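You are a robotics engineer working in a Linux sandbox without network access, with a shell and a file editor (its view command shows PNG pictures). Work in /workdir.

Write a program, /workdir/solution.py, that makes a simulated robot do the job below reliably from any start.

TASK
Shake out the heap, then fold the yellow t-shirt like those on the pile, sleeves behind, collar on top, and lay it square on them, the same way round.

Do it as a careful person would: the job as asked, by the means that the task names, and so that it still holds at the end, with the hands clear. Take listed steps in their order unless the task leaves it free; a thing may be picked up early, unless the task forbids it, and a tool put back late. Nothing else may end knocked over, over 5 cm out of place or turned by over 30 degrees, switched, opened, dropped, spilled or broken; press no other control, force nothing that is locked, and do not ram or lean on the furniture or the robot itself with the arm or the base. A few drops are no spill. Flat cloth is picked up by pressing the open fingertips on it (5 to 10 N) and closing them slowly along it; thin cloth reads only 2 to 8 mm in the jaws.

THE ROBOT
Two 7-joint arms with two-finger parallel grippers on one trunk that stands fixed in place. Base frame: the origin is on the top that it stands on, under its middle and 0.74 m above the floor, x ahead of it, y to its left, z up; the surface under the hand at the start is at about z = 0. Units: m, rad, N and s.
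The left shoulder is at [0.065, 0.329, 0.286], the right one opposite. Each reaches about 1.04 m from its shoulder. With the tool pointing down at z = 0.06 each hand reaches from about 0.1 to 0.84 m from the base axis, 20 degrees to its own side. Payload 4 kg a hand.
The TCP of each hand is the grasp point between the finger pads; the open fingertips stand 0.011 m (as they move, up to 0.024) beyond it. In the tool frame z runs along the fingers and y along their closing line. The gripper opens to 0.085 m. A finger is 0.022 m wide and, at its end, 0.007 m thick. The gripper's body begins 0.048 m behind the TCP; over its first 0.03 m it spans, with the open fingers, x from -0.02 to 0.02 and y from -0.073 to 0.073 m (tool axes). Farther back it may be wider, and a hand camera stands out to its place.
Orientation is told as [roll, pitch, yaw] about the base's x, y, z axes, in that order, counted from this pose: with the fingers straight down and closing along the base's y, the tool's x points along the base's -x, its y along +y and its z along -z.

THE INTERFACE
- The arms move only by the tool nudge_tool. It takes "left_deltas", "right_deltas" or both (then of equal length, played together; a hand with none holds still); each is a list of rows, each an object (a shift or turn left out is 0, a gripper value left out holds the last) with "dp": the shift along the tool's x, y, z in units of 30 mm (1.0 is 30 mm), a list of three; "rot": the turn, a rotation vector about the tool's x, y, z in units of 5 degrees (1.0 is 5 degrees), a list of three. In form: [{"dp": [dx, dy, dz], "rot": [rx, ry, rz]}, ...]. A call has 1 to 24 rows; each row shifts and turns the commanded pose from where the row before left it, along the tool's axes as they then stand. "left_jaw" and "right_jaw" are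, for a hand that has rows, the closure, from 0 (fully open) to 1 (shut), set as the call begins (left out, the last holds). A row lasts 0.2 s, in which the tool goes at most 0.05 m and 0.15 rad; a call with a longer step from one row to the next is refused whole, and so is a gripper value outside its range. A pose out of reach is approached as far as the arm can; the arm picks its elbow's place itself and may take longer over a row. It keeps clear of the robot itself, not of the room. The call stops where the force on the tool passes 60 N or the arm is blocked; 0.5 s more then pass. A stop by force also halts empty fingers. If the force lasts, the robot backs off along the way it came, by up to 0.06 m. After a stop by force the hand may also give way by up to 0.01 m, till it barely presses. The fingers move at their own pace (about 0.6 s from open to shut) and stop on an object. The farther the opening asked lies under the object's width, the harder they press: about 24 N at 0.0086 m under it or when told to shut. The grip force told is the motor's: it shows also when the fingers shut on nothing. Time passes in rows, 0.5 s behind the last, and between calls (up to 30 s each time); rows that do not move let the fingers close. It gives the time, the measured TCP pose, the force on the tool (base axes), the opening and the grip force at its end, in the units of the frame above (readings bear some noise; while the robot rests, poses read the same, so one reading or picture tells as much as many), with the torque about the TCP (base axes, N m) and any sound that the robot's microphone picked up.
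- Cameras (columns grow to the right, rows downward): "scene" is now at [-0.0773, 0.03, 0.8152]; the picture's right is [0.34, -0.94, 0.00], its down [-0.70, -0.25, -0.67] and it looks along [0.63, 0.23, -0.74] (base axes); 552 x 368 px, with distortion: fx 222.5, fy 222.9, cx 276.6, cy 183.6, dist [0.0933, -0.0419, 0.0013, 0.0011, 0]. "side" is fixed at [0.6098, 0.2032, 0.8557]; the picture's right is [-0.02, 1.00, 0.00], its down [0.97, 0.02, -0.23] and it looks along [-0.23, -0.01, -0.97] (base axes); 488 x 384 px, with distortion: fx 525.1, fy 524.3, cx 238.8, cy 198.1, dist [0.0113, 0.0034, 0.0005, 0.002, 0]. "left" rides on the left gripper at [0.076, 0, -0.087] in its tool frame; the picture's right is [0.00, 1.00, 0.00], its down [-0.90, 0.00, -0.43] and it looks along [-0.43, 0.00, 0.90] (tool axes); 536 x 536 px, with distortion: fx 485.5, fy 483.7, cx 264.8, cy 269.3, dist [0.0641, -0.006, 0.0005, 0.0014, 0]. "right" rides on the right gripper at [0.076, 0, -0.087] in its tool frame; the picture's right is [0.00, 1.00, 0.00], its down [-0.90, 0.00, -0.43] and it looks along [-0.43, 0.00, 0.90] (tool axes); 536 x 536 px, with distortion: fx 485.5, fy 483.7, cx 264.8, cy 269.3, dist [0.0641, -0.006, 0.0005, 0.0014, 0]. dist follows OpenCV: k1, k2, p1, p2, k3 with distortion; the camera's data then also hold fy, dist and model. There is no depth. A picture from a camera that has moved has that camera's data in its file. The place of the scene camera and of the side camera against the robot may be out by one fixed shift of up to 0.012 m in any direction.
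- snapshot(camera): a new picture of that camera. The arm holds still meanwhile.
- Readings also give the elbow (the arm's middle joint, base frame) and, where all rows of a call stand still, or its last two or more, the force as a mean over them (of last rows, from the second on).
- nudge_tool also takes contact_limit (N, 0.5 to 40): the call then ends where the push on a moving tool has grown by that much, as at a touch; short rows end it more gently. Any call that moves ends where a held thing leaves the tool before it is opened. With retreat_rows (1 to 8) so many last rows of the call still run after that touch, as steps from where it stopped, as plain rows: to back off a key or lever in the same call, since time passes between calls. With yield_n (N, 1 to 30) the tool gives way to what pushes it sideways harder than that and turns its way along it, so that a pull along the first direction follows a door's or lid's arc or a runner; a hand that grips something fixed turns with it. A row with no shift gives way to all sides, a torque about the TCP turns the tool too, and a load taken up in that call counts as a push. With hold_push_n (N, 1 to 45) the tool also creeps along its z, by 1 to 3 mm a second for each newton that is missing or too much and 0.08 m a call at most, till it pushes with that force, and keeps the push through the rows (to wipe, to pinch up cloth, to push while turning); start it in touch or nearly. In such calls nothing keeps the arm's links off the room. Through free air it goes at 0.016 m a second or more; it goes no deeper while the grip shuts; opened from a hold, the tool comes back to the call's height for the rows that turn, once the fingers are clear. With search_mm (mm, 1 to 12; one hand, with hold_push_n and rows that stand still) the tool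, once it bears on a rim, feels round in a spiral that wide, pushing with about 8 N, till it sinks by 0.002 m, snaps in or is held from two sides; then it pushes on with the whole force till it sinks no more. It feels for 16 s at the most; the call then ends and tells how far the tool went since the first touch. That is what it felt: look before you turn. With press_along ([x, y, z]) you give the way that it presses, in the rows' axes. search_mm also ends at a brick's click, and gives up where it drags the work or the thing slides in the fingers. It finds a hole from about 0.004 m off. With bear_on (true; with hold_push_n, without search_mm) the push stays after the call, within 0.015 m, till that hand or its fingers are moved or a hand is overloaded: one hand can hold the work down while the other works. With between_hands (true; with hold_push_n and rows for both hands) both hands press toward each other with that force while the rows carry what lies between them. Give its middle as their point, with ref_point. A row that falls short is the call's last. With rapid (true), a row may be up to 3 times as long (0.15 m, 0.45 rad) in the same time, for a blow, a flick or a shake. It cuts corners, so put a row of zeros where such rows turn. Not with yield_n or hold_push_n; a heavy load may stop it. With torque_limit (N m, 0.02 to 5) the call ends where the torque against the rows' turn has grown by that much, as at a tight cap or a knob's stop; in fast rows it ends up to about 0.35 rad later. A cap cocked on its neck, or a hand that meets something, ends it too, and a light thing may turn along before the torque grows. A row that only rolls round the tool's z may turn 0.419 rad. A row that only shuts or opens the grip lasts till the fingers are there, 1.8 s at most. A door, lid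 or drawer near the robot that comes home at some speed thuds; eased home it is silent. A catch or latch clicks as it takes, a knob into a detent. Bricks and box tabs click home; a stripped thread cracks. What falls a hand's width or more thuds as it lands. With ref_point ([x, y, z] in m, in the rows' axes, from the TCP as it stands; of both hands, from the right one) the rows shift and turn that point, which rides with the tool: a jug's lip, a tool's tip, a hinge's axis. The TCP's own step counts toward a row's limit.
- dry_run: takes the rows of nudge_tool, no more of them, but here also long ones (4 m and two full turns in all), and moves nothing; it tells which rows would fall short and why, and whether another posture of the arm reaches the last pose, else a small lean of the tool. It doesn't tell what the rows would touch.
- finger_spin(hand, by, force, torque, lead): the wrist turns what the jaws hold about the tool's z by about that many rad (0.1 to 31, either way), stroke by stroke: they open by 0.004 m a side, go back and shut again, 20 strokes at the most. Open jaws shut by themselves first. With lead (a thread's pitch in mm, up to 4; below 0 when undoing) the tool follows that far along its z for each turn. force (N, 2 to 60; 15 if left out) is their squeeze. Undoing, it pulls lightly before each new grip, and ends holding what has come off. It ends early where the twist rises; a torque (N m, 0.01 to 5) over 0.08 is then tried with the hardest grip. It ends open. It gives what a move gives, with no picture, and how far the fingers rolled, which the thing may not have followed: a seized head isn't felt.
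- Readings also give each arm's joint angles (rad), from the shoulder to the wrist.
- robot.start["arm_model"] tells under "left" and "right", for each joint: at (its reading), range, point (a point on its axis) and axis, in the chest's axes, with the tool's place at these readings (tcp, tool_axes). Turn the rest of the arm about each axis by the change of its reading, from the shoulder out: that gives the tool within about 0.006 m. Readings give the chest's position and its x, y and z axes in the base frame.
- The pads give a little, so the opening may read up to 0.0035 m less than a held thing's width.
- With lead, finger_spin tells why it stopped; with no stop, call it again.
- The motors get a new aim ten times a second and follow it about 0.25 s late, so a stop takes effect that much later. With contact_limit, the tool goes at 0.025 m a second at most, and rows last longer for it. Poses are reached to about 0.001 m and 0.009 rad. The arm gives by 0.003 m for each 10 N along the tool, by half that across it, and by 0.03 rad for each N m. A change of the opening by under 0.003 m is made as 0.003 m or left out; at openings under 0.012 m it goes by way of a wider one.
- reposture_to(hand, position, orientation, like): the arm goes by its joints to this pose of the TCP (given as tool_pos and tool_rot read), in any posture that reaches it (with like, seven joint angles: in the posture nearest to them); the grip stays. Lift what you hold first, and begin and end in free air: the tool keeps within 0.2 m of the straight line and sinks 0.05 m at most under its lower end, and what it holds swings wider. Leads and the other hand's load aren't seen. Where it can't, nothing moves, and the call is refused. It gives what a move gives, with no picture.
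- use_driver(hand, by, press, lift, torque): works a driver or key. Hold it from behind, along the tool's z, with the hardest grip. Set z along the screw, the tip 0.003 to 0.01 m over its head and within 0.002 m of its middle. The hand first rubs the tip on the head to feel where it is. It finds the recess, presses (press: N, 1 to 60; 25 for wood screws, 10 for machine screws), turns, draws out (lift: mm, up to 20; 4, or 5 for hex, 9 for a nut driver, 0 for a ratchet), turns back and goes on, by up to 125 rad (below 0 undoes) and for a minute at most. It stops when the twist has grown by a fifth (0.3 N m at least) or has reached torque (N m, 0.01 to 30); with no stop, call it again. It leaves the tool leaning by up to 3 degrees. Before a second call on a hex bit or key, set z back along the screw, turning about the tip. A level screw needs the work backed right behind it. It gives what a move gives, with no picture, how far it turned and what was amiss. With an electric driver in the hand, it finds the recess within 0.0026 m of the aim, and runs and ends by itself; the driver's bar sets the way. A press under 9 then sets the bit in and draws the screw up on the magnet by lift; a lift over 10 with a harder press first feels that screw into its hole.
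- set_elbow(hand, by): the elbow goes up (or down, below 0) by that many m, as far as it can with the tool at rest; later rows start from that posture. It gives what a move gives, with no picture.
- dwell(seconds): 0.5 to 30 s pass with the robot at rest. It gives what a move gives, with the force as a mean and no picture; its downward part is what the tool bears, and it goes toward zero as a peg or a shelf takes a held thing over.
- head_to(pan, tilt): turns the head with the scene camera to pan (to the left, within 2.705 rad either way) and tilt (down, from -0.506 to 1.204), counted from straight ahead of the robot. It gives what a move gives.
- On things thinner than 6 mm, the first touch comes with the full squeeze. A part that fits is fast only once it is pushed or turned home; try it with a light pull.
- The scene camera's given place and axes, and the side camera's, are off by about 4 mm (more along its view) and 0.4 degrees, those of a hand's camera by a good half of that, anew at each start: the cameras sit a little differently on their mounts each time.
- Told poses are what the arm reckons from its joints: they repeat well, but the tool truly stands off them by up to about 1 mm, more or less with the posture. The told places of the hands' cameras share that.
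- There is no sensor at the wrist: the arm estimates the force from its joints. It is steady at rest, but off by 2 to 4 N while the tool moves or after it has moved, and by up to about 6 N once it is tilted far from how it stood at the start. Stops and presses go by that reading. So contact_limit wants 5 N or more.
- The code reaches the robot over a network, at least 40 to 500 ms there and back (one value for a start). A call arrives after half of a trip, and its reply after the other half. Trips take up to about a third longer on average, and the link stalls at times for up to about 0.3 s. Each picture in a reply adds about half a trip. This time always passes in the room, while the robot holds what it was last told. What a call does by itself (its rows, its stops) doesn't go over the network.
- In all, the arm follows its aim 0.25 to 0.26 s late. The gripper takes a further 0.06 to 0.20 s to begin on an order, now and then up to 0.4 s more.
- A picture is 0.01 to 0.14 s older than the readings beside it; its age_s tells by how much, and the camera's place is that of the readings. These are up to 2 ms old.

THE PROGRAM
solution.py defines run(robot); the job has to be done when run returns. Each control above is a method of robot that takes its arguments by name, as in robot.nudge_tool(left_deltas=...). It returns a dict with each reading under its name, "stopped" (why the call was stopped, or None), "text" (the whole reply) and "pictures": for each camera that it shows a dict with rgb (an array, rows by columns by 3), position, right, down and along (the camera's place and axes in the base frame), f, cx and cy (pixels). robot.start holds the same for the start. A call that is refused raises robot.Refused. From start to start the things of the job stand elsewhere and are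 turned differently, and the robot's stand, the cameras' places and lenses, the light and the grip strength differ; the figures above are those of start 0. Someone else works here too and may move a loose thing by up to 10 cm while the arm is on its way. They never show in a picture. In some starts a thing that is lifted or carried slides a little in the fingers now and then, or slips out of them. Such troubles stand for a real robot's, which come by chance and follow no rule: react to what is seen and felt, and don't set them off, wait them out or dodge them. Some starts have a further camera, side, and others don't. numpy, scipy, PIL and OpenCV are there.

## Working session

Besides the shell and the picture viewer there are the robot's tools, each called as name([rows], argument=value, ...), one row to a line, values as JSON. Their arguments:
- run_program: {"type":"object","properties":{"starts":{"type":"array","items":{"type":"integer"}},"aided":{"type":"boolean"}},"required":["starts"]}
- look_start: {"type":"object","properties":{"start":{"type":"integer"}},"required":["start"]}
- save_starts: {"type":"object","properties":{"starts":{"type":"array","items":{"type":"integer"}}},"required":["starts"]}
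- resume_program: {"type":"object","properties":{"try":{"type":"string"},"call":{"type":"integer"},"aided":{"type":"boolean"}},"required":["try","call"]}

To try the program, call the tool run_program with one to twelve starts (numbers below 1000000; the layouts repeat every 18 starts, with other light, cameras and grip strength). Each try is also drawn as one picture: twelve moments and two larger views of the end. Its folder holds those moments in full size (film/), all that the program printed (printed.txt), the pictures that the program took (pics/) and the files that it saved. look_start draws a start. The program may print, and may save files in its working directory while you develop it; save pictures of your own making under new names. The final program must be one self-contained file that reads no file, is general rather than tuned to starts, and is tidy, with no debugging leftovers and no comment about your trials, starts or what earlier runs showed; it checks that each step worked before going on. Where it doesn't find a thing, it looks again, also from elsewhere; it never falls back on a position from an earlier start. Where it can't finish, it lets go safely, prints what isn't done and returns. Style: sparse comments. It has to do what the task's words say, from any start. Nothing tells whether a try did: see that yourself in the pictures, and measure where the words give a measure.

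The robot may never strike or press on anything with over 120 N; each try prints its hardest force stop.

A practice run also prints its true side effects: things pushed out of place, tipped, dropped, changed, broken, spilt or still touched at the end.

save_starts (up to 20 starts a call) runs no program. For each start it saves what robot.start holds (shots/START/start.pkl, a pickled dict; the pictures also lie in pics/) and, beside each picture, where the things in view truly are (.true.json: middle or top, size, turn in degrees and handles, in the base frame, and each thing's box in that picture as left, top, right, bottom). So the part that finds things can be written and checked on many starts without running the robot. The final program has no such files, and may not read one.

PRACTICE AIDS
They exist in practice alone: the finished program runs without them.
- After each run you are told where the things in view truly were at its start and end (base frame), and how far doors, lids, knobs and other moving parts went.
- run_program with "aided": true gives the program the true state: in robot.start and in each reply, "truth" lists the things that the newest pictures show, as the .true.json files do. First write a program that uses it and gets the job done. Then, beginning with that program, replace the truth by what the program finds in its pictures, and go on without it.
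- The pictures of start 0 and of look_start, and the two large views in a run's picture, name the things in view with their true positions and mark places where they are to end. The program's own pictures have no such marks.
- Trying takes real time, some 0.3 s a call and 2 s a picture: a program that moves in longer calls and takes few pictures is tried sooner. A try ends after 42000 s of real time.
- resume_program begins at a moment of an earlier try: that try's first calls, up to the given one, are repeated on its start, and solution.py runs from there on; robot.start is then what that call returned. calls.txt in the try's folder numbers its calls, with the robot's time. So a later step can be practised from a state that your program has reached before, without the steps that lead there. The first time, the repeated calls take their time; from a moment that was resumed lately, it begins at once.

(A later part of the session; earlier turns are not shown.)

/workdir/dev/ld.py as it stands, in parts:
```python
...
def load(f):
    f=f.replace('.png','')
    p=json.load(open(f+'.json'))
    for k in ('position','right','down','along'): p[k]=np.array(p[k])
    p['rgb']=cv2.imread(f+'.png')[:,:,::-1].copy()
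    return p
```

```bash
cd /workdir; sed -n 7,12p runs/005_start51/printed.txt | cut -c1-200; cat > dev/lib.py <<'E'
import math, time, os, itertools
import cv2
import numpy as np
from scipy.spatial.transform import Rotation as Rot

HANDS = ('left', 'right')
SIDE = {'left': 1.0, 'right': -1.0}
DOWN = np.diag([-1.0, 1.0, -1.0])
UP = np.array([0.0, 0.0, 1.0])
UPPER, FORE, HAND = 0.421, 0.314, 0.309
TIP = 0.0237
SHOULDER = {h: np.array([0.06, 0.33 * SIDE[h], 0.286]) for h in HANDS}
rad = math.radians
norm = np.linalg.norm
def V(*a): return np.array(a, float)
def unit(v): return np.asarray(v, float) / max(norm(v), 1e-9)
def heading(a): return V(math.cos(a), math.sin(a))
def bearing(v): return math.atan2(v[1], v[0])
def perp(v): return V(-v[1], v[0])
def wrap(a): return (a + math.pi) % (2 * math.pi) - math.pi
def rotvec(R): return Rot.from_matrix(R).as_rotvec()
def rotmat(v): return Rot.from_rotvec(v).as_matrix()

def pose(xy, z, yaw, lean=(0.0, 0.0)):
    return V(xy[0], xy[1], z, yaw, lean[0], lean[1])
def axes(q):
    c, s = math.cos(q[3]), math.sin(q[3])
    return rotmat([q[5], -q[4], 0.0]) @ np.array([[-c, -s, 0], [-s, c, 0], [0, 0, -1.0]])
def pointing(q):
    a = math.hypot(q[4], q[5])
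    k = math.sin(a) / a if a > 1e-6 else 1.0
    return V(q[4] * k, q[5] * k, -math.cos(a))
def at_tip(xy, z, yaw, lean=(0.0, 0.0), gap=0.0):
    """Pose whose fingertips are over xy, their lowest corner at height z."""
    q = pose(xy, z, yaw, lean)
    R = axes(q)
    q[:3] -= TIP * R[:, 2]
    q[2] += 0.011 * abs(R[2, 0]) + (gap / 2 + 0.007) * abs(R[2, 1])
    return q
def posture(h, q):
    z = pointing(q)
    wrist = q[:3] - HAND * z
    d = wrist - SHOULDER[h]
    span = norm(d)
    e = d / span
    c = min(span, UPPER + FORE - 1e-3)
    a = min(UPPER, (UPPER ** 2 - FORE ** 2 + c * c) / (2 * c))
    elbow = SHOULDER[h] + a * e + math.sqrt(UPPER ** 2 - a * a) * unit(UP - e * e[2])
    bend = math.acos(np.clip(unit(wrist - elbow) @ z, -1, 1))
    return elbow, wrist, span, bend
def roll_joint(h, q):
    return math.pi - SIDE[h] * (q[3] - bearing(q[:2] - SHOULDER[h][:2]))
def easy_lean(h, xy, z, lean=(0.0, 0.0), along=None):
    """Smallest change of lean (optionally only along one line) that brings fingertips at (xy, z) within easy reach."""
    out = unit(xy - SHOULDER[h][:2]) if along is None else along
    best = (1e9, None)
    for k in range(60):
        l = V(*lean) + out * 0.03 * ((k + 1) // 2) * (-1) ** k
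        q = pose(xy, z, 0, l)
        q[:3] -= TIP * pointing(q)
        _, _, span, bend = posture(h, q)
        miss = max(span - 0.705, 0.275 - span, (bend - 1.7) * 0.2)
        if miss < 0:
            return l
        if miss < best[0]:
            best = (miss, l)
    return best[1]
def spot(h, xy, z, yaw, lean=(0.0, 0.0), gap=0.0, along=None):
    return at_tip(xy, z, yaw, easy_lean(h, xy, z, lean, along), gap)
def spheres(h, q):
    elbow, wrist, _, _ = posture(h, q)
    R = axes(q)
    local = np.array([[0, 0, 0.0, .022], [0, .035, -.05, .03], [0, -.035, -.05, .03], [.072, .03, -.105, .028], [.072, -.03, -.105, .028],
                      [0, 0, -.1, .048], [0, 0, -.16, .048], [0, 0, -.23, .05]])
    pts = [np.c_[q[:3] + local[:, :3] @ R.T, local[:, 3]]]
    pts.append(np.c_[np.linspace(wrist, elbow, 5), np.full(5, 0.055)])
    pts.append(np.c_[np.linspace(elbow, SHOULDER[h], 6)[1:], np.full(5, 0.055)])
    return np.vstack(pts)
def clearance(ql, qr):
    a, b = spheres('left', ql), spheres('right', qr)
    return (norm(a[:, None, :3] - b[None, :, :3], axis=2) - a[:, None, 3] - b[None, :, 3]).min()

class Rig:
    def __init__(s, robot):
        s.robot = robot; s.last = robot.start; s.t0=time.time()
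        s.aim = {h: s.pose(h) for h in HANDS}
    def pose(s, h):
        p = np.array(s.last[h + '_tool_pos']); R = Rot.from_euler('xyz', s.last[h + '_tool_rot']).as_matrix() @ DOWN
        z = R[:, 2]
        lean = unit(z[:2]) * math.acos(np.clip(-z[2], -1, 1))
        flat = rotmat([lean[1], -lean[0], 0.0]).T @ R
        q = pose(p, p[2], bearing(-flat[:2, 0]), lean)
        q[3] += 2 * math.pi * SIDE[h] * round((roll_joint(h, q) - s.last[h + '_joint angles'][6]) / (2 * math.pi))
        return q
    def log(s, tag=''):
        l = s.last
        known=('time','left_','right_','chest','head pan','left joints allow','right joints allow','stops so far')
        extra=[x for x in l['text'].split('\n') if not x.startswith(known)]
        print(f"[{l['time']:.1f}|{time.time()-s.t0:.0f}] {tag}", *extra)
        for h in HANDS:
            q=s.pose(h)
            print(f"      {h[0]} {l[h+'_tool_pos']} e{((q-s.aim[h])[:3]*1000).round().astype(int).tolist()} yaw{math.degrees(q[3]):.0f} lean{np.degrees(q[4:]).round().astype(int).tolist()} F{l[h+'_force']} w{l[h+'_grip_width']} g{l[h+'_finger_force']} q{np.round(l[h+'_joint angles'],2).tolist()}", flush=True)
    def truth(s):
        for t in s.last.get('truth') or []:
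            if 'yellow' in t['name']: print('   truth', {k:v for k,v in t.items() if k not in('name','corners','box')}, flush=True)
    def call(s, tracks, jaws=None, tag='', **kw):
        """One nudge_tool call; returns how many rows were completed."""
        for h, t in tracks.items():
            p, R = s.aim[h][:3], axes(s.aim[h]); rows = []
            for q in t:
                S = axes(q)
                rows.append({'dp': (R.T @ (q[:3] - p) / 0.03).tolist(), 'rot': (rotvec(R.T @ S) / rad(5)).tolist()})
                p, R = q[:3], S
            kw[h + '_deltas'] = rows
            if jaws and h in jaws: kw[h + '_jaw'] = 1-jaws[h]/0.085
        s.last = s.robot.nudge_tool(**kw)
        cut = bool(s.last['stopped']) or 'out of reach' in s.last['text']
        for h, t in tracks.items():
            s.aim[h] = s.pose(h) if cut else t[-1].copy()
            if 'hold_push_n' in kw and not cut:
                s.aim[h][2] = s.pose(h)[2] - 0.0003 * kw['hold_push_n']
        s.log(tag)
        return not cut
    def play(s, tracks, jaws=None, **kw):
        n = max(len(t) for t in tracks.values())
        tracks = {h: (t + [t[-1]] * n)[:n] for h, t in tracks.items()}
        size = math.ceil(n / math.ceil(n / 24))
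        for i in range(0, n, size):
            if not s.call({h: t[i:i + size] for h, t in tracks.items()}, jaws, **kw):
                return False
        return True
    def tracks(s, ways, step=0.045, turn=0.135):
        cur = {h: s.aim[h] for h in ways}; out = {h: [] for h in ways}
        count = max(len(w) for w in ways.values())
        for k, st in enumerate(np.broadcast_to(step, count)):
            nxt = {h: w[min(k, len(w) - 1)] for h, w in ways.items()}
            n = max(1, *[math.ceil(max(norm(nxt[h][:3] - cur[h][:3]) / st, norm(nxt[h][3:] - cur[h][3:]) / turn)-1e-6) for h in ways])
            for h in ways:
                out[h] += [cur[h] + (nxt[h] - cur[h]) * i / n for i in range(1, n + 1)]
            cur = nxt
        return out
    def go(s, ways, step=0.045, turn=0.135, **kw):
        ways = {h: (w if isinstance(w, list) else [w]) for h, w in ways.items()}
        return s.play(s.tracks(ways, step, turn), **kw)
    def fast(s, ways, step=0.09, turn=0.35, **kw):
        return s.go(ways, step, turn, rapid=True, **kw)
    def jaw(s, jaws, n=3, tag='jaw', **kw):
        return s.call({h: [s.aim[h] + V(0, 0, 0.0001 * (i + 1), 0, 0, 0) for i in range(n)] for h in jaws}, jaws, tag=tag, **kw)
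    def snap(s, cam):
        r = s.robot.snapshot(camera=cam)
        if r.get('truth'): s.last = dict(s.last, truth=r['truth'])
        return r['pictures'][cam]
    def head(s, pan, tilt):
        s.last = s.robot.head_to(pan=pan, tilt=tilt)
    def dwell(s,t):
        s.last = s.robot.dwell(seconds=t); s.log('dwell')
    def flips(s, ways):
        """Adds the half turns of each wrist under which the way points suit the joints and keep the arms apart."""
        best = None
        options = []
        for h in ways:
            base = round((SIDE[h] * math.pi - ways[h][0][3]) / math.pi)
            options.append([k for k in range(base - 2, base + 3) if max(abs(roll_joint(h, q + V(0, 0, 0, k * math.pi, 0, 0))) for q in ways[h]) < 3.5] or [base])
        for ks in itertools.product(*options):
            w = {h: [q + V(0, 0, 0, k * math.pi, 0, 0) for q in ways[h]] for h, k in zip(ways, ks)}
            cost = sum(10 * max(0, max(abs(roll_joint(h, q)) for q in w[h]) - 2.4) + 0.1 * abs(w[h][0][3] - s.aim[h][3]) for h in w)
            if len(w) == 2:
                cost += 200 * max(0, 0.04 - min(clearance(a, b) for a, b in zip(w['left'], w['right'])))
            if best is None or cost < best[0]:
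                best = (cost, ks)
        return {h: k * math.pi for h, k in zip(ways, best[1])}
E
cat > dev/e.py <<'E'
def tee(g):
    return [t for t in g.last['truth'] if 'yellow' in t['name']][0]
def raised(q,dz): return q+V(0,0,dz,0,0,0)
def pinch(g, pts, close, w=0.035, later=None, thick=0.002, pics=False):
    yaw={h:bearing(close[h])-math.pi/2 for h in pts}
    low={h:spot(h,pts[h],0,yaw[h],along=perp(close[h])) for h in pts}
    k=g.flips({h:[low[h]]+[pose(p,z,yaw[h]+d) for p,z,d in (later[h] if later else [])] for h in pts})
    for h in pts: low[h][3]+=k[h]
    over={h:raised(low[h],0.14) for h in pts}
    g.fast(over,jaws={h:w for h in pts},tag='over')
    g.go({h:[raised(low[h],0.02),raised(low[h],thick+0.002),raised(low[h],thick-0.001)] for h in pts},step=[0.045,0.01,0.002],tag='down')
    if any(not 4<g.last[h+'_force'][2]<12 for h in pts):
        g.call({h:[g.aim[h]]*3 for h in pts},hold_push_n=7,tag='press')
    if pics:
        for h in pts: g.snap(h)
    g.jaw({h:0 for h in pts})
    return {h:low[h][3] for h in pts}
def relay(g, pts, close, end, u, span, hang, shake, w=0.035, drag=0.06, step=0.045, hold=None):
    """end: middle of the held edge at the end; u: drag direction"""
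    n=perp(u)
    if n@(pts['left']-pts['right'])<0: n=-n
    turn=wrap(bearing(n)-bearing(pts['left']-pts['right']))
    start=end-u*(hang+drag)
    hold=(start+end)/2 if hold is None else hold
    off={h:SIDE[h]*n*span/2 for h in HANDS}
    yaw=pinch(g,pts,close,w,{h:[(c+off[h],0.3,turn) for c in (start,end)] for h in HANDS},pics=True)
    def at(c,z,lean=V(0,0),more=0): return {h:spot(h,c+off[h],z,yaw[h]+turn,lean+more*unit(c+off[h]-SHOULDER[h][:2])) for h in HANDS}
    def seq(*ps): return {h:[p[h] for p in ps] for h in HANDS}
    top=hang+0.06
    g.go(seq({h:spot(h,pts[h],0.15,yaw[h]) for h in HANDS},at(hold,top,more=0.5)),tag='lift')
    g.snap('scene');g.truth()
    if shake=='v': sh=[at(hold,top+dz,more=0.5) for dz in (0.09,-0.03,0.09,-0.03,0.09,0)]
    if shake=='h': sh=[at(hold+u*d,top,more=0.5) for d in (0.05,-0.05,0.05,-0.05,0.05,0)]
    if shake:
        g.fast(seq(*sh),step=0.149,turn=0.44,tag='shake')
        g.snap('scene');g.truth()
    g.go(seq(at(start,hang+0.03,more=0.3),at(start+u*0.05,hang-0.03,more=0.3),at(end-u*0.04,0.04,-u*0.3),at(end,0.012,-u*0.5)),step=[0.045,step,step,0.02],tag='lay')
    g.jaw({h:0.03 for h in HANDS},n=1)
    g.go(seq(at(end+u*0.03,0.04,-u*0.5),at(end+u*0.03,0.2)),tag='away')
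def look(g,c):
    g.fast({h:spot(h,c+V(0.0,SIDE[h]*0.15),0.42,SIDE[h]*math.pi,V(-0.1,0)) for h in HANDS},jaws={h:0.085 for h in HANDS},tag='look')
    g.snap('left');g.snap('right')
    g.fast({h:spot(h,V(0.35,SIDE[h]*0.55),0.3,SIDE[h]*math.pi) for h in HANDS},tag='aside')
    g.snap('scene');g.snap('side');g.truth()
def run(robot):
    g=Rig(robot); g.log()
    S=int(os.getcwd().split('start')[-1].split('_')[0]); v=(S-15)//18
    g.head(0.25,0.95)
    t=tee(g); c=np.array(t['own_corners'])[:,:2]; neck=V(*t['neck'][:2])
    u=heading(rad(-13)); n=perp(u); collar=V(0.18,0.13); hem=collar+0.41*u; mid=(collar+hem)/2
    pr,pl=c[2].copy(),c[3].copy()
    # heap frame: a from corner 2 to corner 3
    a=unit(pl-pr); b=perp(a)*np.sign(perp(a)@(neck-pr))
    kind=v%4; shake='vh'[v//4%2]
    span=0.37; hang=0.30
    if kind==1: pr=pr+a*0.008+b*0.05; span=0.39; hang=0.34
    if kind==2: pr=pr+a*0.008+b*0.05; pl=pl-a*0.045+b*0.075; span=0.36; hang=0.36
    if kind==3: pl=pl+a*0.015; pr=pr-a*0.005; span=0.41
    if v>=8:
        relay(g,dict(left=pl,right=pr),dict(left=a,right=a),hem-u*0.04,u,span,hang,shake,hold=mid)
        look(g,mid); return
    relay(g,dict(left=pl,right=pr),dict(left=a,right=a),hem-u*hang,-u,span,hang,shake,hold=mid,drag=0.05)
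    look(g,mid)
    c=np.array(tee(g)['own_corners'])[:,:2]
    pl,pr=(c[0],c[1]) if c[0][1]>c[1][1] else (c[1],c[0])
    m=unit(pl-pr); d=-perp(m)
    relay(g,dict(left=pl+d*0.01,right=pr+d*0.01),dict(left=d,right=d),hem,u,0.29,0.41,shake,hold=mid,drag=0.04)
    look(g,mid)
    t=tee(g); c=np.array(t['own_corners'])[:,:2]; neck=V(*t['neck'][:2])
    d=unit((c[0]+c[1])/2-neck); m=perp(d)
    half=(0.09,0.11,0.13,0.11)[kind]
    p=neck+d*(half-0.09)*0.3
    relay(g,dict(left=p+m*half,right=p-m*half),dict(left=d,right=d),collar,-u,2*half,0.41,None,hold=mid,drag=0.05)
    look(g,mid)
E
cat dev/lib.py dev/e.py > solution.py
cat > dev/fake.py <<'E'
# kinematic stand-in for catching programming errors before a real try
import pickle,json,numpy as np,math,os,sys
from scipy.spatial.transform import Rotation as Rot
class Refused(Exception): pass
class Fake:
    Refused=Refused
    def __init__(s,S,mod,truth=None):
        s.start=pickle.load(open(f'/workdir/shots/{S%18}/start.pkl','rb')); s.m=mod
        s.start['truth']=json.load(open(f'/workdir/shots/{S%18}/pics/000_scene.true.json'))['things']
        s.st={k:v for k,v in s.start.items()}; s.truth=truth
    def nudge_tool(s,**kw):
        m=s.m; st=dict(s.st); st['text']=''; n=0
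        lim=3 if kw.get('rapid') else 1
        paths={}
        for h in ('left','right'):
            rows=kw.get(h+'_deltas')
            if not rows: continue
            assert 1<=len(rows)<=24; n=len(rows)
            p=np.array(st[h+'_tool_pos']);R=Rot.from_euler('xyz',st[h+'_tool_rot']).as_matrix()@m.DOWN
            paths[h]=[]
            for r in rows:
                d=np.array(r.get('dp',[0,0,0]))*.03;w=np.radians(np.array(r.get('rot',[0,0,0]))*5)
                assert np.linalg.norm(d)<=.05*lim and np.linalg.norm(w)<=.15*lim,(d,w)
                p=p+R@d;R=R@Rot.from_rotvec(w).as_matrix()
                st[h+'_tool_pos']=p.round(5).tolist();st[h+'_tool_rot']=Rot.from_matrix(R@m.DOWN).as_euler('xyz').tolist()
                g=m.Rig.__new__(m.Rig);g.last=st;q=g.pose(h);paths[h].append(q)
                j=list(st[h+'_joint angles']);j[6]=m.roll_joint(h,q);st[h+'_joint angles']=j
                _,_,sp,be=m.posture(h,q)[:4]
                if sp>.73 or sp<.25 or be>2.0 or abs(j[6])>3.0: st['text']+=f'\nWARN {h} {p.round(2)} span{sp:.3f} bend{be:.2f} q7 {j[6]:.2f}'
            if h+'_jaw' in kw:
                assert 0<=kw[h+'_jaw']<=1
                st[h+'_grip_width']=max(0.003,0.085*(1-kw[h+'_jaw']))
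        g=m.Rig.__new__(m.Rig);g.last=st
        for i in range(n):
            c=m.clearance(*[paths[h][i] if h in paths else g.pose(h) for h in m.HANDS])
            if c<0.005: st['text']+=f'\nWARN clearance {c:.3f}'
        st['time']+=n*.2+.7; s.st=st
        return st
    def snapshot(s,camera): return dict(s.st,pictures=s.start['pictures'],truth=s.truth(s) if s.truth else s.start['truth'])
    def head_to(s,pan,tilt): return s.st
    def dwell(s,seconds): return s.st
E
cd dev; cat > t1.py <<'E'
import sys,os; sys.path.insert(0,'/workdir')
import solution as m, fake
S=int(sys.argv[1]); os.getcwd=lambda: f'x_start{S}'
tr=lambda s:[dict(name='yellow',own_corners=[[0.6,0.17,0],[0.54,-0.11,0],[0,0,0],[0,0,0]],neck=[0.19,0.13,0])]
m.run(fake.Fake(S,m,tr))
E
for s in 15 69 87 159; do python3 t1.py $s | grep '^\[' | cut -c1-300 | tr '\n' ' '; echo; echo; done
```

```text
[7.1|21] to [0.35 0.18 0.1 ] [0.35 0.02 0.1 ] 
      l [0.3509, 0.1805, 0.1004] yaw180 lean[0, 0] F[-1.0, -1.3, 1.4] w0.0851 g0.0 q[0.36, 0.39, -0.14, 2.19, 0.11, 0.56, -0.59]
      r [0.3483, 0.0199, 0.0994] yaw-180 lean[0, 0] F[-0.5, 1.8, 0.1] w0.0851 g0.0 q[0.89, 0.59, 0.02, 1.78, -0.02, 0.77, -0.86]
[8.2|25] to [0.35 0.16 0.1 ] [0.35 0.04 0.1 ] 
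      l [0.3495, 0.1709, 0.0982] yaw180 lean[0, 0] F[2.6, 26.5, -1.8] w0.0812 g0.2 q[0.38, 0.41, -0.15, 2.18, 0.09, 0.56, -0.6]
      r [0.35, 0.0268, 0.0971] yaw-180 lean[0, 0] F[-4.2, -22.6, 1.8] w0.0815 g0.1 q[0.89, 0.61, 0.02, 1.76, -0.03, 0.78, -0.85]
[0.0|0]  [2.9|0] over  [5.0|0] down  [6.3|0] press  [7.6|0] jaw  [10.9|0] lift  [12.8|0] shake  [17.3|0] lay  [18.2|0] jaw  [19.9|0] away  [21.4|0] look  [23.3|0] aside  [25.2|0] over  [27.3|0] down  [28.6|0] press  [29.9|0] jaw  [33.2|0] lift  [35.1|0] shake  [40.4|0] lay  [41.3|0] jaw  [43.0|0] away  [44.5|0] look  [46.4|0] aside  [48.7|0] over  WARN clearance -0.065 [50.8|0] down  WARN clearance -0.065 WARN clearance -0.065 WARN clearance -0.065 WARN clearance -0.065 WARN clearance -0.065 WARN clearance -0.065 WARN clearance -0.065 [52.1|0] press  WARN clearance -0.065 WARN clearance -0.065 WARN clearance -0.065 [53.4|0] jaw  WARN clearance -0.065 WARN clearance -0.065 WARN clearance -0.065 [56.7|0] lift  WARN clearance -0.039 WARN clearance -0.006 [62.0|0] lay  [62.9|0] jaw  [64.6|0] away  WARN clearance 0.005 [66.1|0] look  [68.0|0] aside  

[0.0|0]  [2.9|0] over  [5.0|0] down  [6.3|0] press  [7.6|0] jaw  [10.9|0] lift  [12.8|0] shake  [17.3|0] lay  [18.2|0] jaw  [19.9|0] away  [21.4|0] look  [23.3|0] aside  [25.2|0] over  [27.3|0] down  [28.6|0] press  [29.9|0] jaw  [33.2|0] lift  [35.1|0] shake  [40.4|0] lay  [41.3|0] jaw  [43.0|0] away  [44.5|0] look  [46.4|0] aside  [48.5|0] over  WARN clearance -0.042 [50.6|0] down  WARN clearance -0.042 WARN clearance -0.042 WARN clearance -0.042 WARN clearance -0.042 WARN clearance -0.042 WARN clearance -0.042 WARN clearance -0.042 [51.9|0] press  WARN clearance -0.042 WARN clearance -0.042 WARN clearance -0.042 [53.2|0] jaw  WARN clearance -0.042 WARN clearance -0.042 WARN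 clearance -0.042 [56.5|0] lift  WARN clearance -0.012 [61.8|0] lay  [62.7|0] jaw  [64.4|0] away  [65.9|0] look  [67.8|0] aside  

[0.0|0]  [2.9|0] over  [5.0|0] down  [6.3|0] press  [7.6|0] jaw  [10.9|0] lift  [12.8|0] shake  [17.3|0] lay  [18.2|0] jaw  [19.9|0] away  [21.4|0] look  [23.3|0] aside  [25.2|0] over  [27.3|0] down  [28.6|0] press  [29.9|0] jaw  [33.2|0] lift  [35.1|0] shake  [40.4|0] lay  [41.3|0] jaw  [43.0|0] away  [44.5|0] look  [46.4|0] aside  [48.7|0] over  WARN clearance -0.065 [50.8|0] down  WARN clearance -0.065 WARN clearance -0.065 WARN clearance -0.065 WARN clearance -0.065 WARN clearance -0.065 WARN clearance -0.065 WARN clearance -0.065 [52.1|0] press  WARN clearance -0.065 WARN clearance -0.065 WARN clearance -0.065 [53.4|0] jaw  WARN clearance -0.065 WARN clearance -0.065 WARN clearance -0.065 [56.7|0] lift  WARN clearance -0.039 WARN clearance -0.006 [62.0|0] lay  [62.9|0] jaw  [64.6|0] away  WARN clearance 0.005 [66.1|0] look  [68.0|0] aside  

[0.0|0]  [2.9|0] over  [5.0|0] down  [6.3|0] press  [7.6|0] jaw  [10.9|0] lift  [12.8|0] shake  [17.3|0] lay  [18.2|0] jaw  [19.9|0] away  [21.4|0] look  [23.3|0] aside  
```

```bash
cd /workdir; python3 - <<'E'
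s=open('dev/lib.py').read()
a=s.index('def pose(xy'); b=s.index('class Rig')
new='''def pose(xy, z, yaw, lean=(0.0, 0.0)):
    """A hand pose is [x, y, z, yaw, lean x, lean y]; the lean is the way the fingers point, in rad off the vertical."""
    return V(xy[0], xy[1], z, yaw, lean[0], lean[1])

def raised(q, dz):
    return q + V(0, 0, dz, 0, 0, 0)

def axes(q):
    zero = np.zeros_like(q[..., 3])
    c, s = np.cos(q[..., 3]), np.sin(q[..., 3])
    flat = np.stack([-c, -s, zero, -s, c, zero, zero, zero, zero - 1], -1).reshape(q.shape[:-1] + (3, 3))
    return rotmat(np.stack([q[..., 5], -q[..., 4], zero], -1)) @ flat

def posture(h, q, R=None):
    """Elbow, wrist, shoulder-to-wrist distance and wrist bend with the elbow up."""
    z = (axes(q) if R is None else R)[..., 2]
    wrist = q[..., :3] - HAND * z
    span = norm(wrist - SHOULDER[h], axis=-1, keepdims=True)
    e = (wrist - SHOULDER[h]) / span
    c = np.minimum(span, UPPER + FORE - 1e-3)
    a = np.clip((UPPER ** 2 - FORE ** 2 + c * c) / (2 * c), -UPPER, UPPER)
    up = UP - e * e[..., 2:]
    elbow = SHOULDER[h] + a * e + np.sqrt(UPPER ** 2 - a * a) * up / (norm(up, axis=-1, keepdims=True) + 1e-9)
    fore = (wrist - elbow) / norm(wrist - elbow, axis=-1, keepdims=True)
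    return elbow, wrist, span[..., 0], np.arccos(np.clip((fore * z).sum(-1), -1, 1))

def roll_joint(h, q):
    return math.pi - SIDE[h] * (q[..., 3] - np.arctan2(q[..., 1] - SHOULDER[h][1], np.maximum(q[..., 0] - SHOULDER[h][0], 0.02)))

HAND_BALLS = np.array([[0, 0, 0.0, .022], [0, .035, -.05, .03], [0, -.035, -.05, .03], [.072, .03, -.105, .028],
                       [.072, -.03, -.105, .028], [0, 0, -.1, .048], [0, 0, -.16, .048], [0, 0, -.23, .05]])
BALL_RADII = np.r_[HAND_BALLS[:, 3], np.full(7, 0.055)]

def balls(h, q):
    R = axes(q)
    elbow, wrist, _, _ = posture(h, q, R)
    hand = q[..., None, :3] + HAND_BALLS[:, :3] @ np.swapaxes(R, -1, -2)
    links = [wrist + (elbow - wrist) * t for t in (0, .25, .5, .75, 1)] + [elbow + (SHOULDER[h] - elbow) * t for t in (.25, .5)]
    return np.concatenate([hand, np.stack(links, -2)], -2)

def clearance(ql, qr):
    a, b = balls('left', ql), balls('right', qr)
    gaps = norm(a[..., :, None, :] - b[..., None, :, :], axis=-1) - BALL_RADII[:, None] - BALL_RADII
    return gaps.min((-1, -2))

def strain(h, q, R=None):
    _, _, span, bend = posture(h, q, R)
    over = lambda v: np.maximum(v, 0)
    return (over(span - 0.70) / 0.02) ** 2 + (over(0.275 - span) / 0.015) ** 2 + (over(bend - 1.65) / 0.2) ** 2 \\
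        + (over(np.abs(roll_joint(h, q)) - 2.4) / 0.45) ** 2

def options(h, xy, z, yaws, leans, gap=0.0):
    """Poses with the fingertips over xy and their lowest corner at z, and how hard each is to reach."""
    q = np.zeros((len(leans), 6))
    q[:, :2], q[:, 2], q[:, 3], q[:, 4:] = xy, z, yaws, leans
    R = axes(q)
    q[:, :3] -= TIP * R[:, :, 2]
    q[:, 2] += 0.011 * np.abs(R[:, 2, 0]) + (gap / 2 + 0.007) * np.abs(R[:, 2, 1])
    return q, strain(h, q, R)

LEAN_GRID = np.array([(a, b) for a in np.arange(-9, 10) * 0.1 for b in np.arange(-9, 10) * 0.1 if a * a + b * b < 0.85])

def free_options(h, xy, z, yaw, lean=(0.0, 0.0), gap=0.0):
    q, cost = options(h, xy, z, yaw, LEAN_GRID + lean, gap)
    return q, cost + 3 * (LEAN_GRID ** 2).sum(1) + 20 * np.maximum(norm(q[:, 4:], axis=1) - 1.0, 0)

def choose(opts):
    """The cheapest pose of each hand such that the two keep clear of each other; returns the poses and their cost."""
    order = {h: np.argsort(c)[:60] for h, (q, c) in opts.items()}
    best = {h: opts[h][0][order[h][0]] for h in opts}
    if len(opts) < 2 or clearance(best['left'], best['right']) > 0.03:
        return best, sum(c.min() for _, c in opts.values())
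    (ql, cl), (qr, cr) = [(opts[h][0][order[h]], opts[h][1][order[h]]) for h in HANDS]
    total = cl[:, None] + cr + (np.maximum(0.03 - clearance(ql[:, None], qr[None]), 0) / 0.012) ** 2
    i, j = np.unravel_index(total.argmin(), total.shape)
    return {'left': ql[i], 'right': qr[j]}, total[i, j]

def pinch_options(h, xy, close, slack=0.0, later=(), now=None):
    """Pinch poses closing along `close` (give or take slack), leaning only about the closing line."""
    base = bearing(close) - math.pi / 2
    base += round((SIDE[h] * math.pi - base) / math.pi) * math.pi
    turns = np.linspace(-slack, slack, 5) if slack else [0.0]
    k, d, t = [a.ravel() for a in np.meshgrid(np.arange(-1, 2), turns, np.arange(-8, 9) * 0.08)]
    yaws = base + k * math.pi + d
    q, cost = options(h, xy, 0.0, yaws, t[:, None] * np.stack([np.cos(yaws), np.sin(yaws)], 1))
    cost = cost + 4 * t ** 2 + 0.6 * d ** 2
    for p, turn in later:
        moved = q + V(0, 0, 0, turn, 0, 0)
        moved[:, :2] = p
        cost += (np.maximum(np.abs(roll_joint(h, moved)) - 2.4, 0) / 0.45) ** 2
    if now is not None:
        cost += 0.03 * np.abs(yaws - now[3])
    return q, cost

def route(*stages):
    return {h: [s[h] for s in stages] for h in stages[0]}

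'''
s=s[:a]+new+s[b:]
s=s[:s.index('    def flips')]
open('dev/lib.py','w').write(s)
s=open('dev/e.py').read()
a=s.index('def raised'); b=s.index('def run')
new='''def pinch(g, pts, close, w=0.035, later=None, thick=0.002, pics=False, slack=0.5):
    low,cost=choose({h:pinch_options(h,pts[h],close[h],slack,later[h] if later else (),g.aim[h]) for h in pts})
    print('pinch',pts,cost)
    over={h:raised(low[h],0.14) for h in pts}
    g.fast(over,jaws={h:w for h in pts},tag='over')
    g.go({h:[raised(low[h],0.02),raised(low[h],thick+0.002),raised(low[h],thick-0.001)] for h in pts},step=[0.045,0.01,0.002],tag='down')
    if any(not 4<g.last[h+'_force'][2]<12 for h in pts):
        g.call({h:[g.aim[h]]*3 for h in pts},hold_push_n=7,tag='press')
    if pics:
        for h in pts: g.snap(h)
    g.jaw({h:0 for h in pts})
    return {h:low[h][3] for h in pts}
def relay(g, pts, close, end, u, span, hang, shake, w=0.035, drag=0.06, step=0.045, hold=None):
    """end: middle of the held edge at the end; u: drag direction"""
    n=perp(u)
    if n@(pts['left']-pts['right'])<0: n=-n
    turn=wrap(bearing(n)-bearing(pts['left']-pts['right']))
    start=end-u*(hang+drag)
    hold=(start+end)/2 if hold is None else hold
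    off={h:SIDE[h]*n*span/2 for h in HANDS}
    yaw=pinch(g,pts,close,w,{h:[(c+off[h],turn) for c in (start,end)] for h in HANDS},pics=True)
    def at(c,z,lean=V(0,0),more=0): return choose({h:free_options(h,c+off[h],z,yaw[h]+turn,lean+more*unit(c+off[h]-SHOULDER[h][:2])) for h in HANDS})[0]
    seq=route
    top=hang+0.05
    g.go(seq({h:raised(g.aim[h],0.12) for h in HANDS},at(hold,top,more=0.5)),tag='lift')
    g.snap('scene');g.truth()
    if shake=='v': sh=[at(hold,top+dz,more=0.5) for dz in (0.09,-0.03,0.09,-0.03,0.09,0)]
    if shake=='h': sh=[at(hold+u*d,top,more=0.5) for d in (0.05,-0.05,0.05,-0.05,0.05,0)]
    if shake:
        g.fast(seq(*sh),step=0.149,turn=0.44,tag='shake')
        g.snap('scene');g.truth()
    g.go(seq(at(start,hang+0.02,more=0.3),at(start+u*0.05,hang-0.04,more=0.3),at(end-u*0.04,0.03,-u*0.3),at(end,0.005,-u*0.5)),step=[0.045,step,step,0.02],tag='lay')
    g.go({h:[raised(g.aim[h],0.003),raised(g.aim[h],0.006),raised(g.aim[h],0.009)] for h in HANDS},jaws={h:0.03 for h in HANDS},tag='open')
    g.go({h:[g.aim[h]+V(*u*0.02,0.03,0,0,0),g.aim[h]+V(*u*0.02,0.15,0,0,0)] for h in HANDS},tag='away')
def look(g,c):
    g.fast(choose({h:free_options(h,c+V(0.0,SIDE[h]*0.15),0.42,SIDE[h]*math.pi,V(-0.1,0)) for h in HANDS})[0],jaws={h:0.085 for h in HANDS},tag='look')
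    g.snap('left');g.snap('right')
    g.fast(choose({h:free_options(h,V(0.35,SIDE[h]*0.55),0.3,SIDE[h]*math.pi) for h in HANDS})[0],tag='aside')
    g.snap('scene');g.snap('side');g.truth()
'''
s=s[:a]+new+s[b:]
s=s.replace('collar=V(0.18,0.13)','collar=V(0.2,0.11)').replace('rad(-13)','rad(-11)')
open('dev/e.py','w').write(s)
E
cat dev/lib.py dev/e.py > solution.py; cd dev; sed -i 's/neck=\[0.19,0.13/neck=[0.2,0.11/' t1.py
for s in 15 69 87 159; do python3 t1.py $s | grep '^\[\|^pinch' | cut -c1-300 | tr '\n' ' '; echo; echo; done; time python3 t1.py 15 | tail -42
```

```text
[0.0|0]  pinch {'left': array([0.517, 0.144]), 'right': array([ 0.631, -0.025])} 0.18849555921538758 [2.9|0] over  [5.0|0] down  [6.3|0] press  [7.6|0] jaw  [10.7|0] lift  [12.6|0] shake  [17.1|0] lay  [18.4|0] open  [19.9|0] away  [21.4|0] look  [23.3|0] aside  pinch {'left': array([0.60977802, 0.16790471]), 'right': array([ 0.54977802, -0.11209529])} 0.08158217961432901 [25.2|0] over  [27.3|0] down  [28.6|0] press  [29.9|0] jaw  [33.0|0] lift  [34.9|0] shake  [40.2|0] lay  [41.5|0] open  [43.0|0] away  WARN left [0.66 0.17 0.19] span0.739 bend2.09 q7 -1.64 WARN right [ 0.61 -0.12  0.15] span0.728 bend2.04 q7 1.01 WARN right [ 0.61 -0.12  0.19] span0.737 bend2.19 q7 1.01 [44.7|0] look  [46.6|0] aside  

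[0.0|0]  pinch {'left': array([0.5086117 , 0.15643529]), 'right': array([ 0.6337961, -0.0291451])} 0.18849555921538758 [2.9|0] over  [5.0|0] down  [6.3|0] press  [7.6|0] jaw  [10.7|0] lift  [12.6|0] shake  [17.1|0] lay  [18.4|0] open  [19.9|0] away  [21.4|0] look  [23.3|0] aside  pinch {'left': array([0.60977802, 0.16790471]), 'right': array([ 0.54977802, -0.11209529])} 0.08158217961432901 [25.2|0] over  [27.3|0] down  [28.6|0] press  [29.9|0] jaw  [33.0|0] lift  [34.9|0] shake  [40.2|0] lay  [41.5|0] open  [43.0|0] away  WARN left [0.66 0.17 0.19] span0.739 bend2.09 q7 -1.64 WARN right [ 0.61 -0.12  0.15] span0.728 bend2.04 q7 1.01 WARN right [ 0.61 -0.12  0.19] span0.737 bend2.19 q7 1.01 [44.7|0] look  [46.6|0] aside  

[0.0|0]  pinch {'left': array([0.517, 0.144]), 'right': array([ 0.631, -0.025])} 0.18849555921538758 [2.9|0] over  [5.0|0] down  [6.3|0] press  [7.6|0] jaw  [10.7|0] lift  [12.6|0] shake  [17.1|0] lay  [18.4|0] open  [19.9|0] away  [21.4|0] look  [23.3|0] aside  pinch {'left': array([0.60977802, 0.16790471]), 'right': array([ 0.54977802, -0.11209529])} 0.08158217961432901 [25.2|0] over  [27.3|0] down  [28.6|0] press  [29.9|0] jaw  [33.0|0] lift  [34.9|0] shake  [40.2|0] lay  [41.5|0] open  [43.0|0] away  WARN left [0.66 0.17 0.19] span0.739 bend2.09 q7 -1.64 WARN right [ 0.61 -0.12  0.15] span0.728 bend2.04 q7 1.01 WARN right [ 0.61 -0.12  0.19] span0.737 bend2.19 q7 1.01 [44.7|0] look  [46.6|0] aside  

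[0.0|0]  pinch {'left': array([0.517, 0.144]), 'right': array([ 0.631, -0.025])} 0.18849555921538758 [2.9|0] over  [5.0|0] down  [6.3|0] press  [7.6|0] jaw  [10.7|0] lift  [12.6|0] shake  [17.1|0] lay  [18.4|0] open  [19.9|0] away  WARN left [0.63 0.21 0.19] span0.725 bend2.05 q7 -0.01 [21.4|0] look  [23.3|0] aside  

      r [0.40124, -0.08149, 0.44638] e[0, 0, 2] yaw-180 lean[0, 6] F[0.0, 0.0, 0.0] w0.085 g0.0 q[-0.21, 0.29, -0.84, 1.43, 0.22, 1.52, -0.63]
[23.3|0] aside 
      l [0.35, 0.55, 0.3258] e[0, 0, 2] yaw180 lean[0, 0] F[0.0, 0.0, 0.0] w0.085 g0.0 q[-0.66, 0.54, -1.46, 1.76, 0.55, 1.36, 0.65]
      r [0.35001, -0.55001, 0.3258] e[0, 0, 2] yaw-180 lean[0, 0] F[0.0, 0.0, 0.0] w0.085 g0.0 q[-0.21, 0.29, -0.84, 1.43, 0.22, 1.52, 0.65]
   truth {'own_corners': [[0.6, 0.17, 0], [0.54, -0.11, 0], [0, 0, 0], [0, 0, 0]], 'neck': [0.2, 0.11, 0]}
pinch {'left': array([0.60977802, 0.16790471]), 'right': array([ 0.54977802, -0.11209529])} 0.08158217961432901
[25.2|0] over 
      l [0.60978, 0.1679, 0.1658] e[0, 0, 2] yaw258 lean[0, 0] F[0.0, 0.0, 0.0] w0.03500000000000001 g0.0 q[-0.66, 0.54, -1.46, 1.76, 0.55, 1.36, -1.65]
      r [0.54979, -0.11211, 0.1658] e[0, 0, 2] yaw-102 lean[0, 0] F[0.0, 0.0, 0.0] w0.03500000000000001 g0.0 q[-0.21, 0.29, -0.84, 1.43, 0.22, 1.52, 0.94]
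[27.3|0] down 
      l [0.60978, 0.1679, 0.0268] e[0, 0, 2] yaw258 lean[0, 0] F[0.0, 0.0, 0.0] w0.03500000000000001 g0.0 q[-0.66, 0.54, -1.46, 1.76, 0.55, 1.36, -1.65]
      r [0.54979, -0.11211, 0.0268] e[0, 0, 2] yaw-102 lean[0, 0] F[0.0, 0.0, 0.0] w0.03500000000000001 g0.0 q[-0.21, 0.29, -0.84, 1.43, 0.22, 1.52, 0.94]
[28.6|0] press 
      l [0.60978, 0.1679, 0.0268] e[0, 0, 2] yaw258 lean[0, 0] F[0.0, 0.0, 0.0] w0.03500000000000001 g0.0 q[-0.66, 0.54, -1.46, 1.76, 0.55, 1.36, -1.65]
      r [0.54979, -0.11211, 0.0268] e[0, 0, 2] yaw-102 lean[0, 0] F[0.0, 0.0, 0.0] w0.03500000000000001 g0.0 q[-0.21, 0.29, -0.84, 1.43, 0.22, 1.52, 0.94]
[29.9|0] jaw 
      l [0.60978, 0.1679, 0.0271] e[0, 0, 2] yaw258 lean[0, 0] F[0.0, 0.0, 0.0] w0.003 g0.0 q[-0.66, 0.54, -1.46, 1.76, 0.55, 1.36, -1.65]
      r [0.54979, -0.11211, 0.0271] e[0, 0, 2] yaw-102 lean[0, 0] F[0.0, 0.0, 0.0] w0.003 g0.0 q[-0.21, 0.29, -0.84, 1.43, 0.22, 1.52, 0.94]
[33.0|0] lift 
      l [0.41807, 0.21664, 0.48684] e[0, 0, 2] yaw259 lean[27, -9] F[0.0, 0.0, 0.0] w0.003 g0.0 q[-0.66, 0.54, -1.46, 1.76, 0.55, 1.36, -1.69]
      r [0.36481, -0.07869, 0.4891] e[0, 0, 2] yaw-101 lean[22, 18] F[0.0, 0.0, 0.0] w0.003 g0.0 q[-0.21, 0.29, -0.84, 1.43, 0.22, 1.52, 0.69]
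   truth {'own_corners': [[0.6, 0.17, 0], [0.54, -0.11, 0], [0, 0, 0], [0, 0, 0]], 'neck': [0.2, 0.11, 0]}
[34.9|0] shake 
      l [0.41807, 0.21664, 0.48684] e[0, 0, 2] yaw259 lean[27, -9] F[0.0, 0.0, 0.0] w0.003 g0.0 q[-0.66, 0.54, -1.46, 1.76, 0.55, 1.36, -1.69]
      r [0.36481, -0.07869, 0.4891] e[0, 0, 2] yaw-101 lean[22, 18] F[0.0, 0.0, 0.0] w0.003 g0.0 q[-0.21, 0.29, -0.84, 1.43, 0.22, 1.52, 0.69]
   truth {'own_corners': [[0.6, 0.17, 0], [0.54, -0.11, 0], [0, 0, 0], [0, 0, 0]], 'neck': [0.2, 0.11, 0]}
[40.2|0] lay 
      l [0.63692, 0.17187, 0.03221] e[0, 0, 2] yaw259 lean[-17, 5] F[0.0, 0.0, 0.0] w0.003 g0.0 q[-0.66, 0.54, -1.46, 1.76, 0.55, 1.36, -1.65]
      r [0.58596, -0.11275, 0.03125] e[0, 0, 2] yaw-101 lean[-28, 5] F[0.0, 0.0, 0.0] w0.003 g0.0 q[-0.21, 0.29, -0.84, 1.43, 0.22, 1.52, 0.99]
[41.5|0] open 
      l [0.63692, 0.17187, 0.04121] e[0, 0, 2] yaw259 lean[-17, 5] F[0.0, 0.0, 0.0] w0.03 g0.0 q[-0.66, 0.54, -1.46, 1.76, 0.55, 1.36, -1.65]
      r [0.58596, -0.11275, 0.04025] e[0, 0, 2] yaw-101 lean[-28, 5] F[0.0, 0.0, 0.0] w0.03 g0.0 q[-0.21, 0.29, -0.84, 1.43, 0.22, 1.52, 0.99]
[43.0|0] away  WARN left [0.66 0.17 0.19] span0.739 bend2.09 q7 -1.64 WARN right [ 0.61 -0.12  0.15] span0.728 bend2.04 q7 1.01 WARN right [ 0.61 -0.12  0.19] span0.737 bend2.19 q7 1.01
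      l [0.65655, 0.16805, 0.19121] e[0, 0, 2] yaw259 lean[-17, 5] F[0.0, 0.0, 0.0] w0.03 g0.0 q[-0.66, 0.54, -1.46, 1.76, 0.55, 1.36, -1.64]
      r [0.60559, -0.11657, 0.19025] e[0, 0, 2] yaw-101 lean[-28, 5] F[0.0, 0.0, 0.0] w0.03 g0.0 q[-0.21, 0.29, -0.84, 1.43, 0.22, 1.52, 1.01]
[44.7|0] look 
      l [0.40123, 0.22324, 0.44639] e[0, 0, 2] yaw180 lean[0, -6] F[0.0, 0.0, 0.0] w0.085 g0.0 q[-0.66, 0.54, -1.46, 1.76, 0.55, 1.36, -0.3]
      r [0.40124, -0.0815, 0.44638] e[0, 0, 2] yaw-180 lean[0, 6] F[0.0, 0.0, 0.0] w0.085 g0.0 q[-0.21, 0.29, -0.84, 1.43, 0.22, 1.52, -0.63]
[46.6|0] aside 
      l [0.35, 0.54999, 0.32581] e[0, 0, 2] yaw180 lean[0, 0] F[0.0, 0.0, 0.0] w0.085 g0.0 q[-0.66, 0.54, -1.46, 1.76, 0.55, 1.36, 0.65]
      r [0.35001, -0.55002, 0.3258] e[0, 0, 2] yaw-180 lean[0, 0] F[0.0, 0.0, 0.0] w0.085 g0.0 q[-0.21, 0.29, -0.84, 1.43, 0.22, 1.52, 0.65]
   truth {'own_corners': [[0.6, 0.17, 0], [0.54, -0.11, 0], [0, 0, 0], [0, 0, 0]], 'neck': [0.2, 0.11, 0]}Traceback (most recent call last):
  File "/workdir/dev/t1.py", line 5, in <module>
    m.run(fake.Fake(S,m,tr))
    ~~~~~^^^^^^^^^^^^^^^^^^^
  File "/workdir/solution.py", line 264, in run
    relay(g,dict(left=p+m*half,right=p-m*half),dict(left=d,right=d),collar,-u,2*half,0.41,None,hold=mid,drag=0.05)
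    ~~~~~^^^^^^^^^^^^^^^^^^^^^^^^^^^^^^^^^^^^^^^^^^^^^^^^^^^^^^^^^^^^^^^^^^^^^^^^^^^^^^^^^^^^^^^^^^^^^^^^^^^^^^^^^
  File "/workdir/solution.py", line 217, in relay
    yaw=pinch(g,pts,close,w,{h:[(c+off[h],turn) for c in (start,end)] for h in HANDS},pics=True)
  File "/workdir/solution.py", line 198, in pinch
    low,cost=choose({h:pinch_options(h,pts[h],close[h],slack,later[h] if later else (),g.aim[h]) for h in pts})
             ~~~~~~^^^^^^^^^^^^^^^^^^^^^^^^^^^^^^^^^^^^^^^^^^^^^^^^^^^^^^^^^^^^^^^^^^^^^^^^^^^^^^^^^^^^^^^^^^^^
  File "/workdir/solution.py", line 97, in choose
    total = cl[:, None] + cr + (np.maximum(0.03 - clearance(ql[:, None], qr[None]), 0) / 0.012) ** 2
                                                  ~~~~~~~~~^^^^^^^^^^^^^^^^^^^^^^^
  File "/workdir/solution.py", line 65, in clearance
    a, b = balls('left', ql), balls('right', qr)
           ~~~~~^^^^^^^^^^^^
  File "/workdir/solution.py", line 58, in balls
    R = axes(q)
  File "/workdir/solution.py", line 35, in axes
    return rotmat(np.stack([q[..., 5], -q[..., 4], zero], -1)) @ flat
           ~~~~~~^^^^^^^^^^^^^^^^^^^^^^^^^^^^^^^^^^^^^^^^^^^^^
  File "/workdir/solution.py", line 22, in rotmat
    def rotmat(v): return Rot.from_rotvec(v).as_matrix()
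                          ~~~~~~~~~~~~~~~^^^
  File "scipy/spatial/transform/_rotation.pyx", line 1280, in scipy.spatial.transform._rotation.Rotation.from_rotvec
ValueError: Expected `rot_vec` to have shape (3,) or (N, 3), got (60, 1, 3)
Traceback (most recent call last):
  File "/workdir/dev/t1.py", line 5, in <module>
    m.run(fake.Fake(S,m,tr))
    ~~~~~^^^^^^^^^^^^^^^^^^^
  File "/workdir/solution.py", line 264, in run
    relay(g,dict(left=p+m*half,right=p-m*half),dict(left=d,right=d),collar,-u,2*half,0.41,None,hold=mid,drag=0.05)
    ~~~~~^^^^^^^^^^^^^^^^^^^^^^^^^^^^^^^^^^^^^^^^^^^^^^^^^^^^^^^^^^^^^^^^^^^^^^^^^^^^^^^^^^^^^^^^^^^^^^^^^^^^^^^^^
  File "/workdir/solution.py", line 217, in relay
    yaw=pinch(g,pts,close,w,{h:[(c+off[h],turn) for c in (start,end)] for h in HANDS},pics=True)
  File "/workdir/solution.py", line 198, in pinch
    low,cost=choose({h:pinch_options(h,pts[h],close[h],slack,later[h] if later else (),g.aim[h]) for h in pts})
             ~~~~~~^^^^^^^^^^^^^^^^^^^^^^^^^^^^^^^^^^^^^^^^^^^^^^^^^^^^^^^^^^^^^^^^^^^^^^^^^^^^^^^^^^^^^^^^^^^^
  File "/workdir/solution.py", line 97, in choose
    total = cl[:, None] + cr + (np.maximum(0.03 - clearance(ql[:, None], qr[None]), 0) / 0.012) ** 2
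                                                  ~~~~~~~~~^^^^^^^^^^^^^^^^^^^^^^^
  File "/workdir/solution.py", line 65, in clearance
    a, b = balls('left', ql), balls('right', qr)
           ~~~~~^^^^^^^^^^^^
  File "/workdir/solution.py", line 58, in balls
    R = axes(q)
  File "/workdir/solution.py", line 35, in axes
    return rotmat(np.stack([q[..., 5], -q[..., 4], zero], -1)) @ flat
           ~~~~~~^^^^^^^^^^^^^^^^^^^^^^^^^^^^^^^^^^^^^^^^^^^^^
  File "/workdir/solution.py", line 22, in rotmat
    def rotmat(v): return Rot.from_rotvec(v).as_matrix()
                          ~~~~~~~~~~~~~~~^^^
  File "scipy/spatial/transform/_rotation.pyx", line 1280, in scipy.spatial.transform._rotation.Rotation.from_rotvec
ValueError: Expected `rot_vec` to have shape (3,) or (N, 3), got (60, 1, 3)
Traceback (most recent call last):
  File "/workdir/dev/t1.py", line 5, in <module>
    m.run(fake.Fake(S,m,tr))
    ~~~~~^^^^^^^^^^^^^^^^^^^
  File "/workdir/solution.py", line 264, in run
    relay(g,dict(left=p+m*half,right=p-m*half),dict(left=d,right=d),collar,-u,2*half,0.41,None,hold=mid,drag=0.05)
    ~~~~~^^^^^^^^^^^^^^^^^^^^^^^^^^^^^^^^^^^^^^^^^^^^^^^^^^^^^^^^^^^^^^^^^^^^^^^^^^^^^^^^^^^^^^^^^^^^^^^^^^^^^^^^^
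  File "/workdir/solution.py", line 217, in relay
    yaw=pinch(g,pts,close,w,{h:[(c+off[h],turn) for c in (start,end)] for h in HANDS},pics=True)
  File "/workdir/solution.py", line 198, in pinch
    low,cost=choose({h:pinch_options(h,pts[h],close[h],slack,later[h] if later else (),g.aim[h]) for h in pts})
             ~~~~~~^^^^^^^^^^^^^^^^^^^^^^^^^^^^^^^^^^^^^^^^^^^^^^^^^^^^^^^^^^^^^^^^^^^^^^^^^^^^^^^^^^^^^^^^^^^^
  File "/workdir/solution.py", line 97, in choose
    total = cl[:, None] + cr + (np.maximum(0.03 - clearance(ql[:, None], qr[None]), 0) / 0.012) ** 2
                                                  ~~~~~~~~~^^^^^^^^^^^^^^^^^^^^^^^
  File "/workdir/solution.py", line 65, in clearance
    a, b = balls('left', ql), balls('right', qr)
           ~~~~~^^^^^^^^^^^^
  File "/workdir/solution.py", line 58, in balls
    R = axes(q)
  File "/workdir/solution.py", line 35, in axes
    return rotmat(np.stack([q[..., 5], -q[..., 4], zero], -1)) @ flat
           ~~~~~~^^^^^^^^^^^^^^^^^^^^^^^^^^^^^^^^^^^^^^^^^^^^^
  File "/workdir/solution.py", line 22, in rotmat
    def rotmat(v): return Rot.from_rotvec(v).as_matrix()
                          ~~~~~~~~~~~~~~~^^^
  File "scipy/spatial/transform/_rotation.pyx", line 1280, in scipy.spatial.transform._rotation.Rotation.from_rotvec
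ValueError: Expected `rot_vec` to have shape (3,) or (N, 3), got (60, 1, 3)
Traceback (most recent call last):
  File "/workdir/dev/t1.py", line 5, in <module>
    m.run(fake.Fake(S,m,tr))
    ~~~~~^^^^^^^^^^^^^^^^^^^
  File "/workdir/solution.py", line 264, in run
    relay(g,dict(left=p+m*half,right=p-m*half),dict(left=d,right=d),collar,-u,2*half,0.41,None,hold=mid,drag=0.05)
    ~~~~~^^^^^^^^^^^^^^^^^^^^^^^^^^^^^^^^^^^^^^^^^^^^^^^^^^^^^^^^^^^^^^^^^^^^^^^^^^^^^^^^^^^^^^^^^^^^^^^^^^^^^^^^^
  File "/workdir/solution.py", line 217, in relay
    yaw=pinch(g,pts,close,w,{h:[(c+off[h],turn) for c in (start,end)] for h in HANDS},pics=True)
  File "/workdir/solution.py", line 198, in pinch
    low,cost=choose({h:pinch_options(h,pts[h],close[h],slack,later[h] if later else (),g.aim[h]) for h in pts})
             ~~~~~~^^^^^^^^^^^^^^^^^^^^^^^^^^^^^^^^^^^^^^^^^^^^^^^^^^^^^^^^^^^^^^^^^^^^^^^^^^^^^^^^^^^^^^^^^^^^
  File "/workdir/solution.py", line 97, in choose
    total = cl[:, None] + cr + (np.maximum(0.03 - clearance(ql[:, None], qr[None]), 0) / 0.012) ** 2
                                                  ~~~~~~~~~^^^^^^^^^^^^^^^^^^^^^^^
  File "/workdir/solution.py", line 65, in clearance
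    a, b = balls('left', ql), balls('right', qr)
           ~~~~~^^^^^^^^^^^^
  File "/workdir/solution.py", line 58, in balls
    R = axes(q)
  File "/workdir/solution.py", line 35, in axes
    return rotmat(np.stack([q[..., 5], -q[..., 4], zero], -1)) @ flat
           ~~~~~~^^^^^^^^^^^^^^^^^^^^^^^^^^^^^^^^^^^^^^^^^^^^^
  File "/workdir/solution.py", line 22, in rotmat
    def rotmat(v): return Rot.from_rotvec(v).as_matrix()
                          ~~~~~~~~~~~~~~~^^^
  File "scipy/spatial/transform/_rotation.pyx", line 1280, in scipy.spatial.transform._rotation.Rotation.from_rotvec
ValueError: Expected `rot_vec` to have shape (3,) or (N, 3), got (60, 1, 3)

real	0m0.676s
user	0m0.799s
sys	0m0.051s
```

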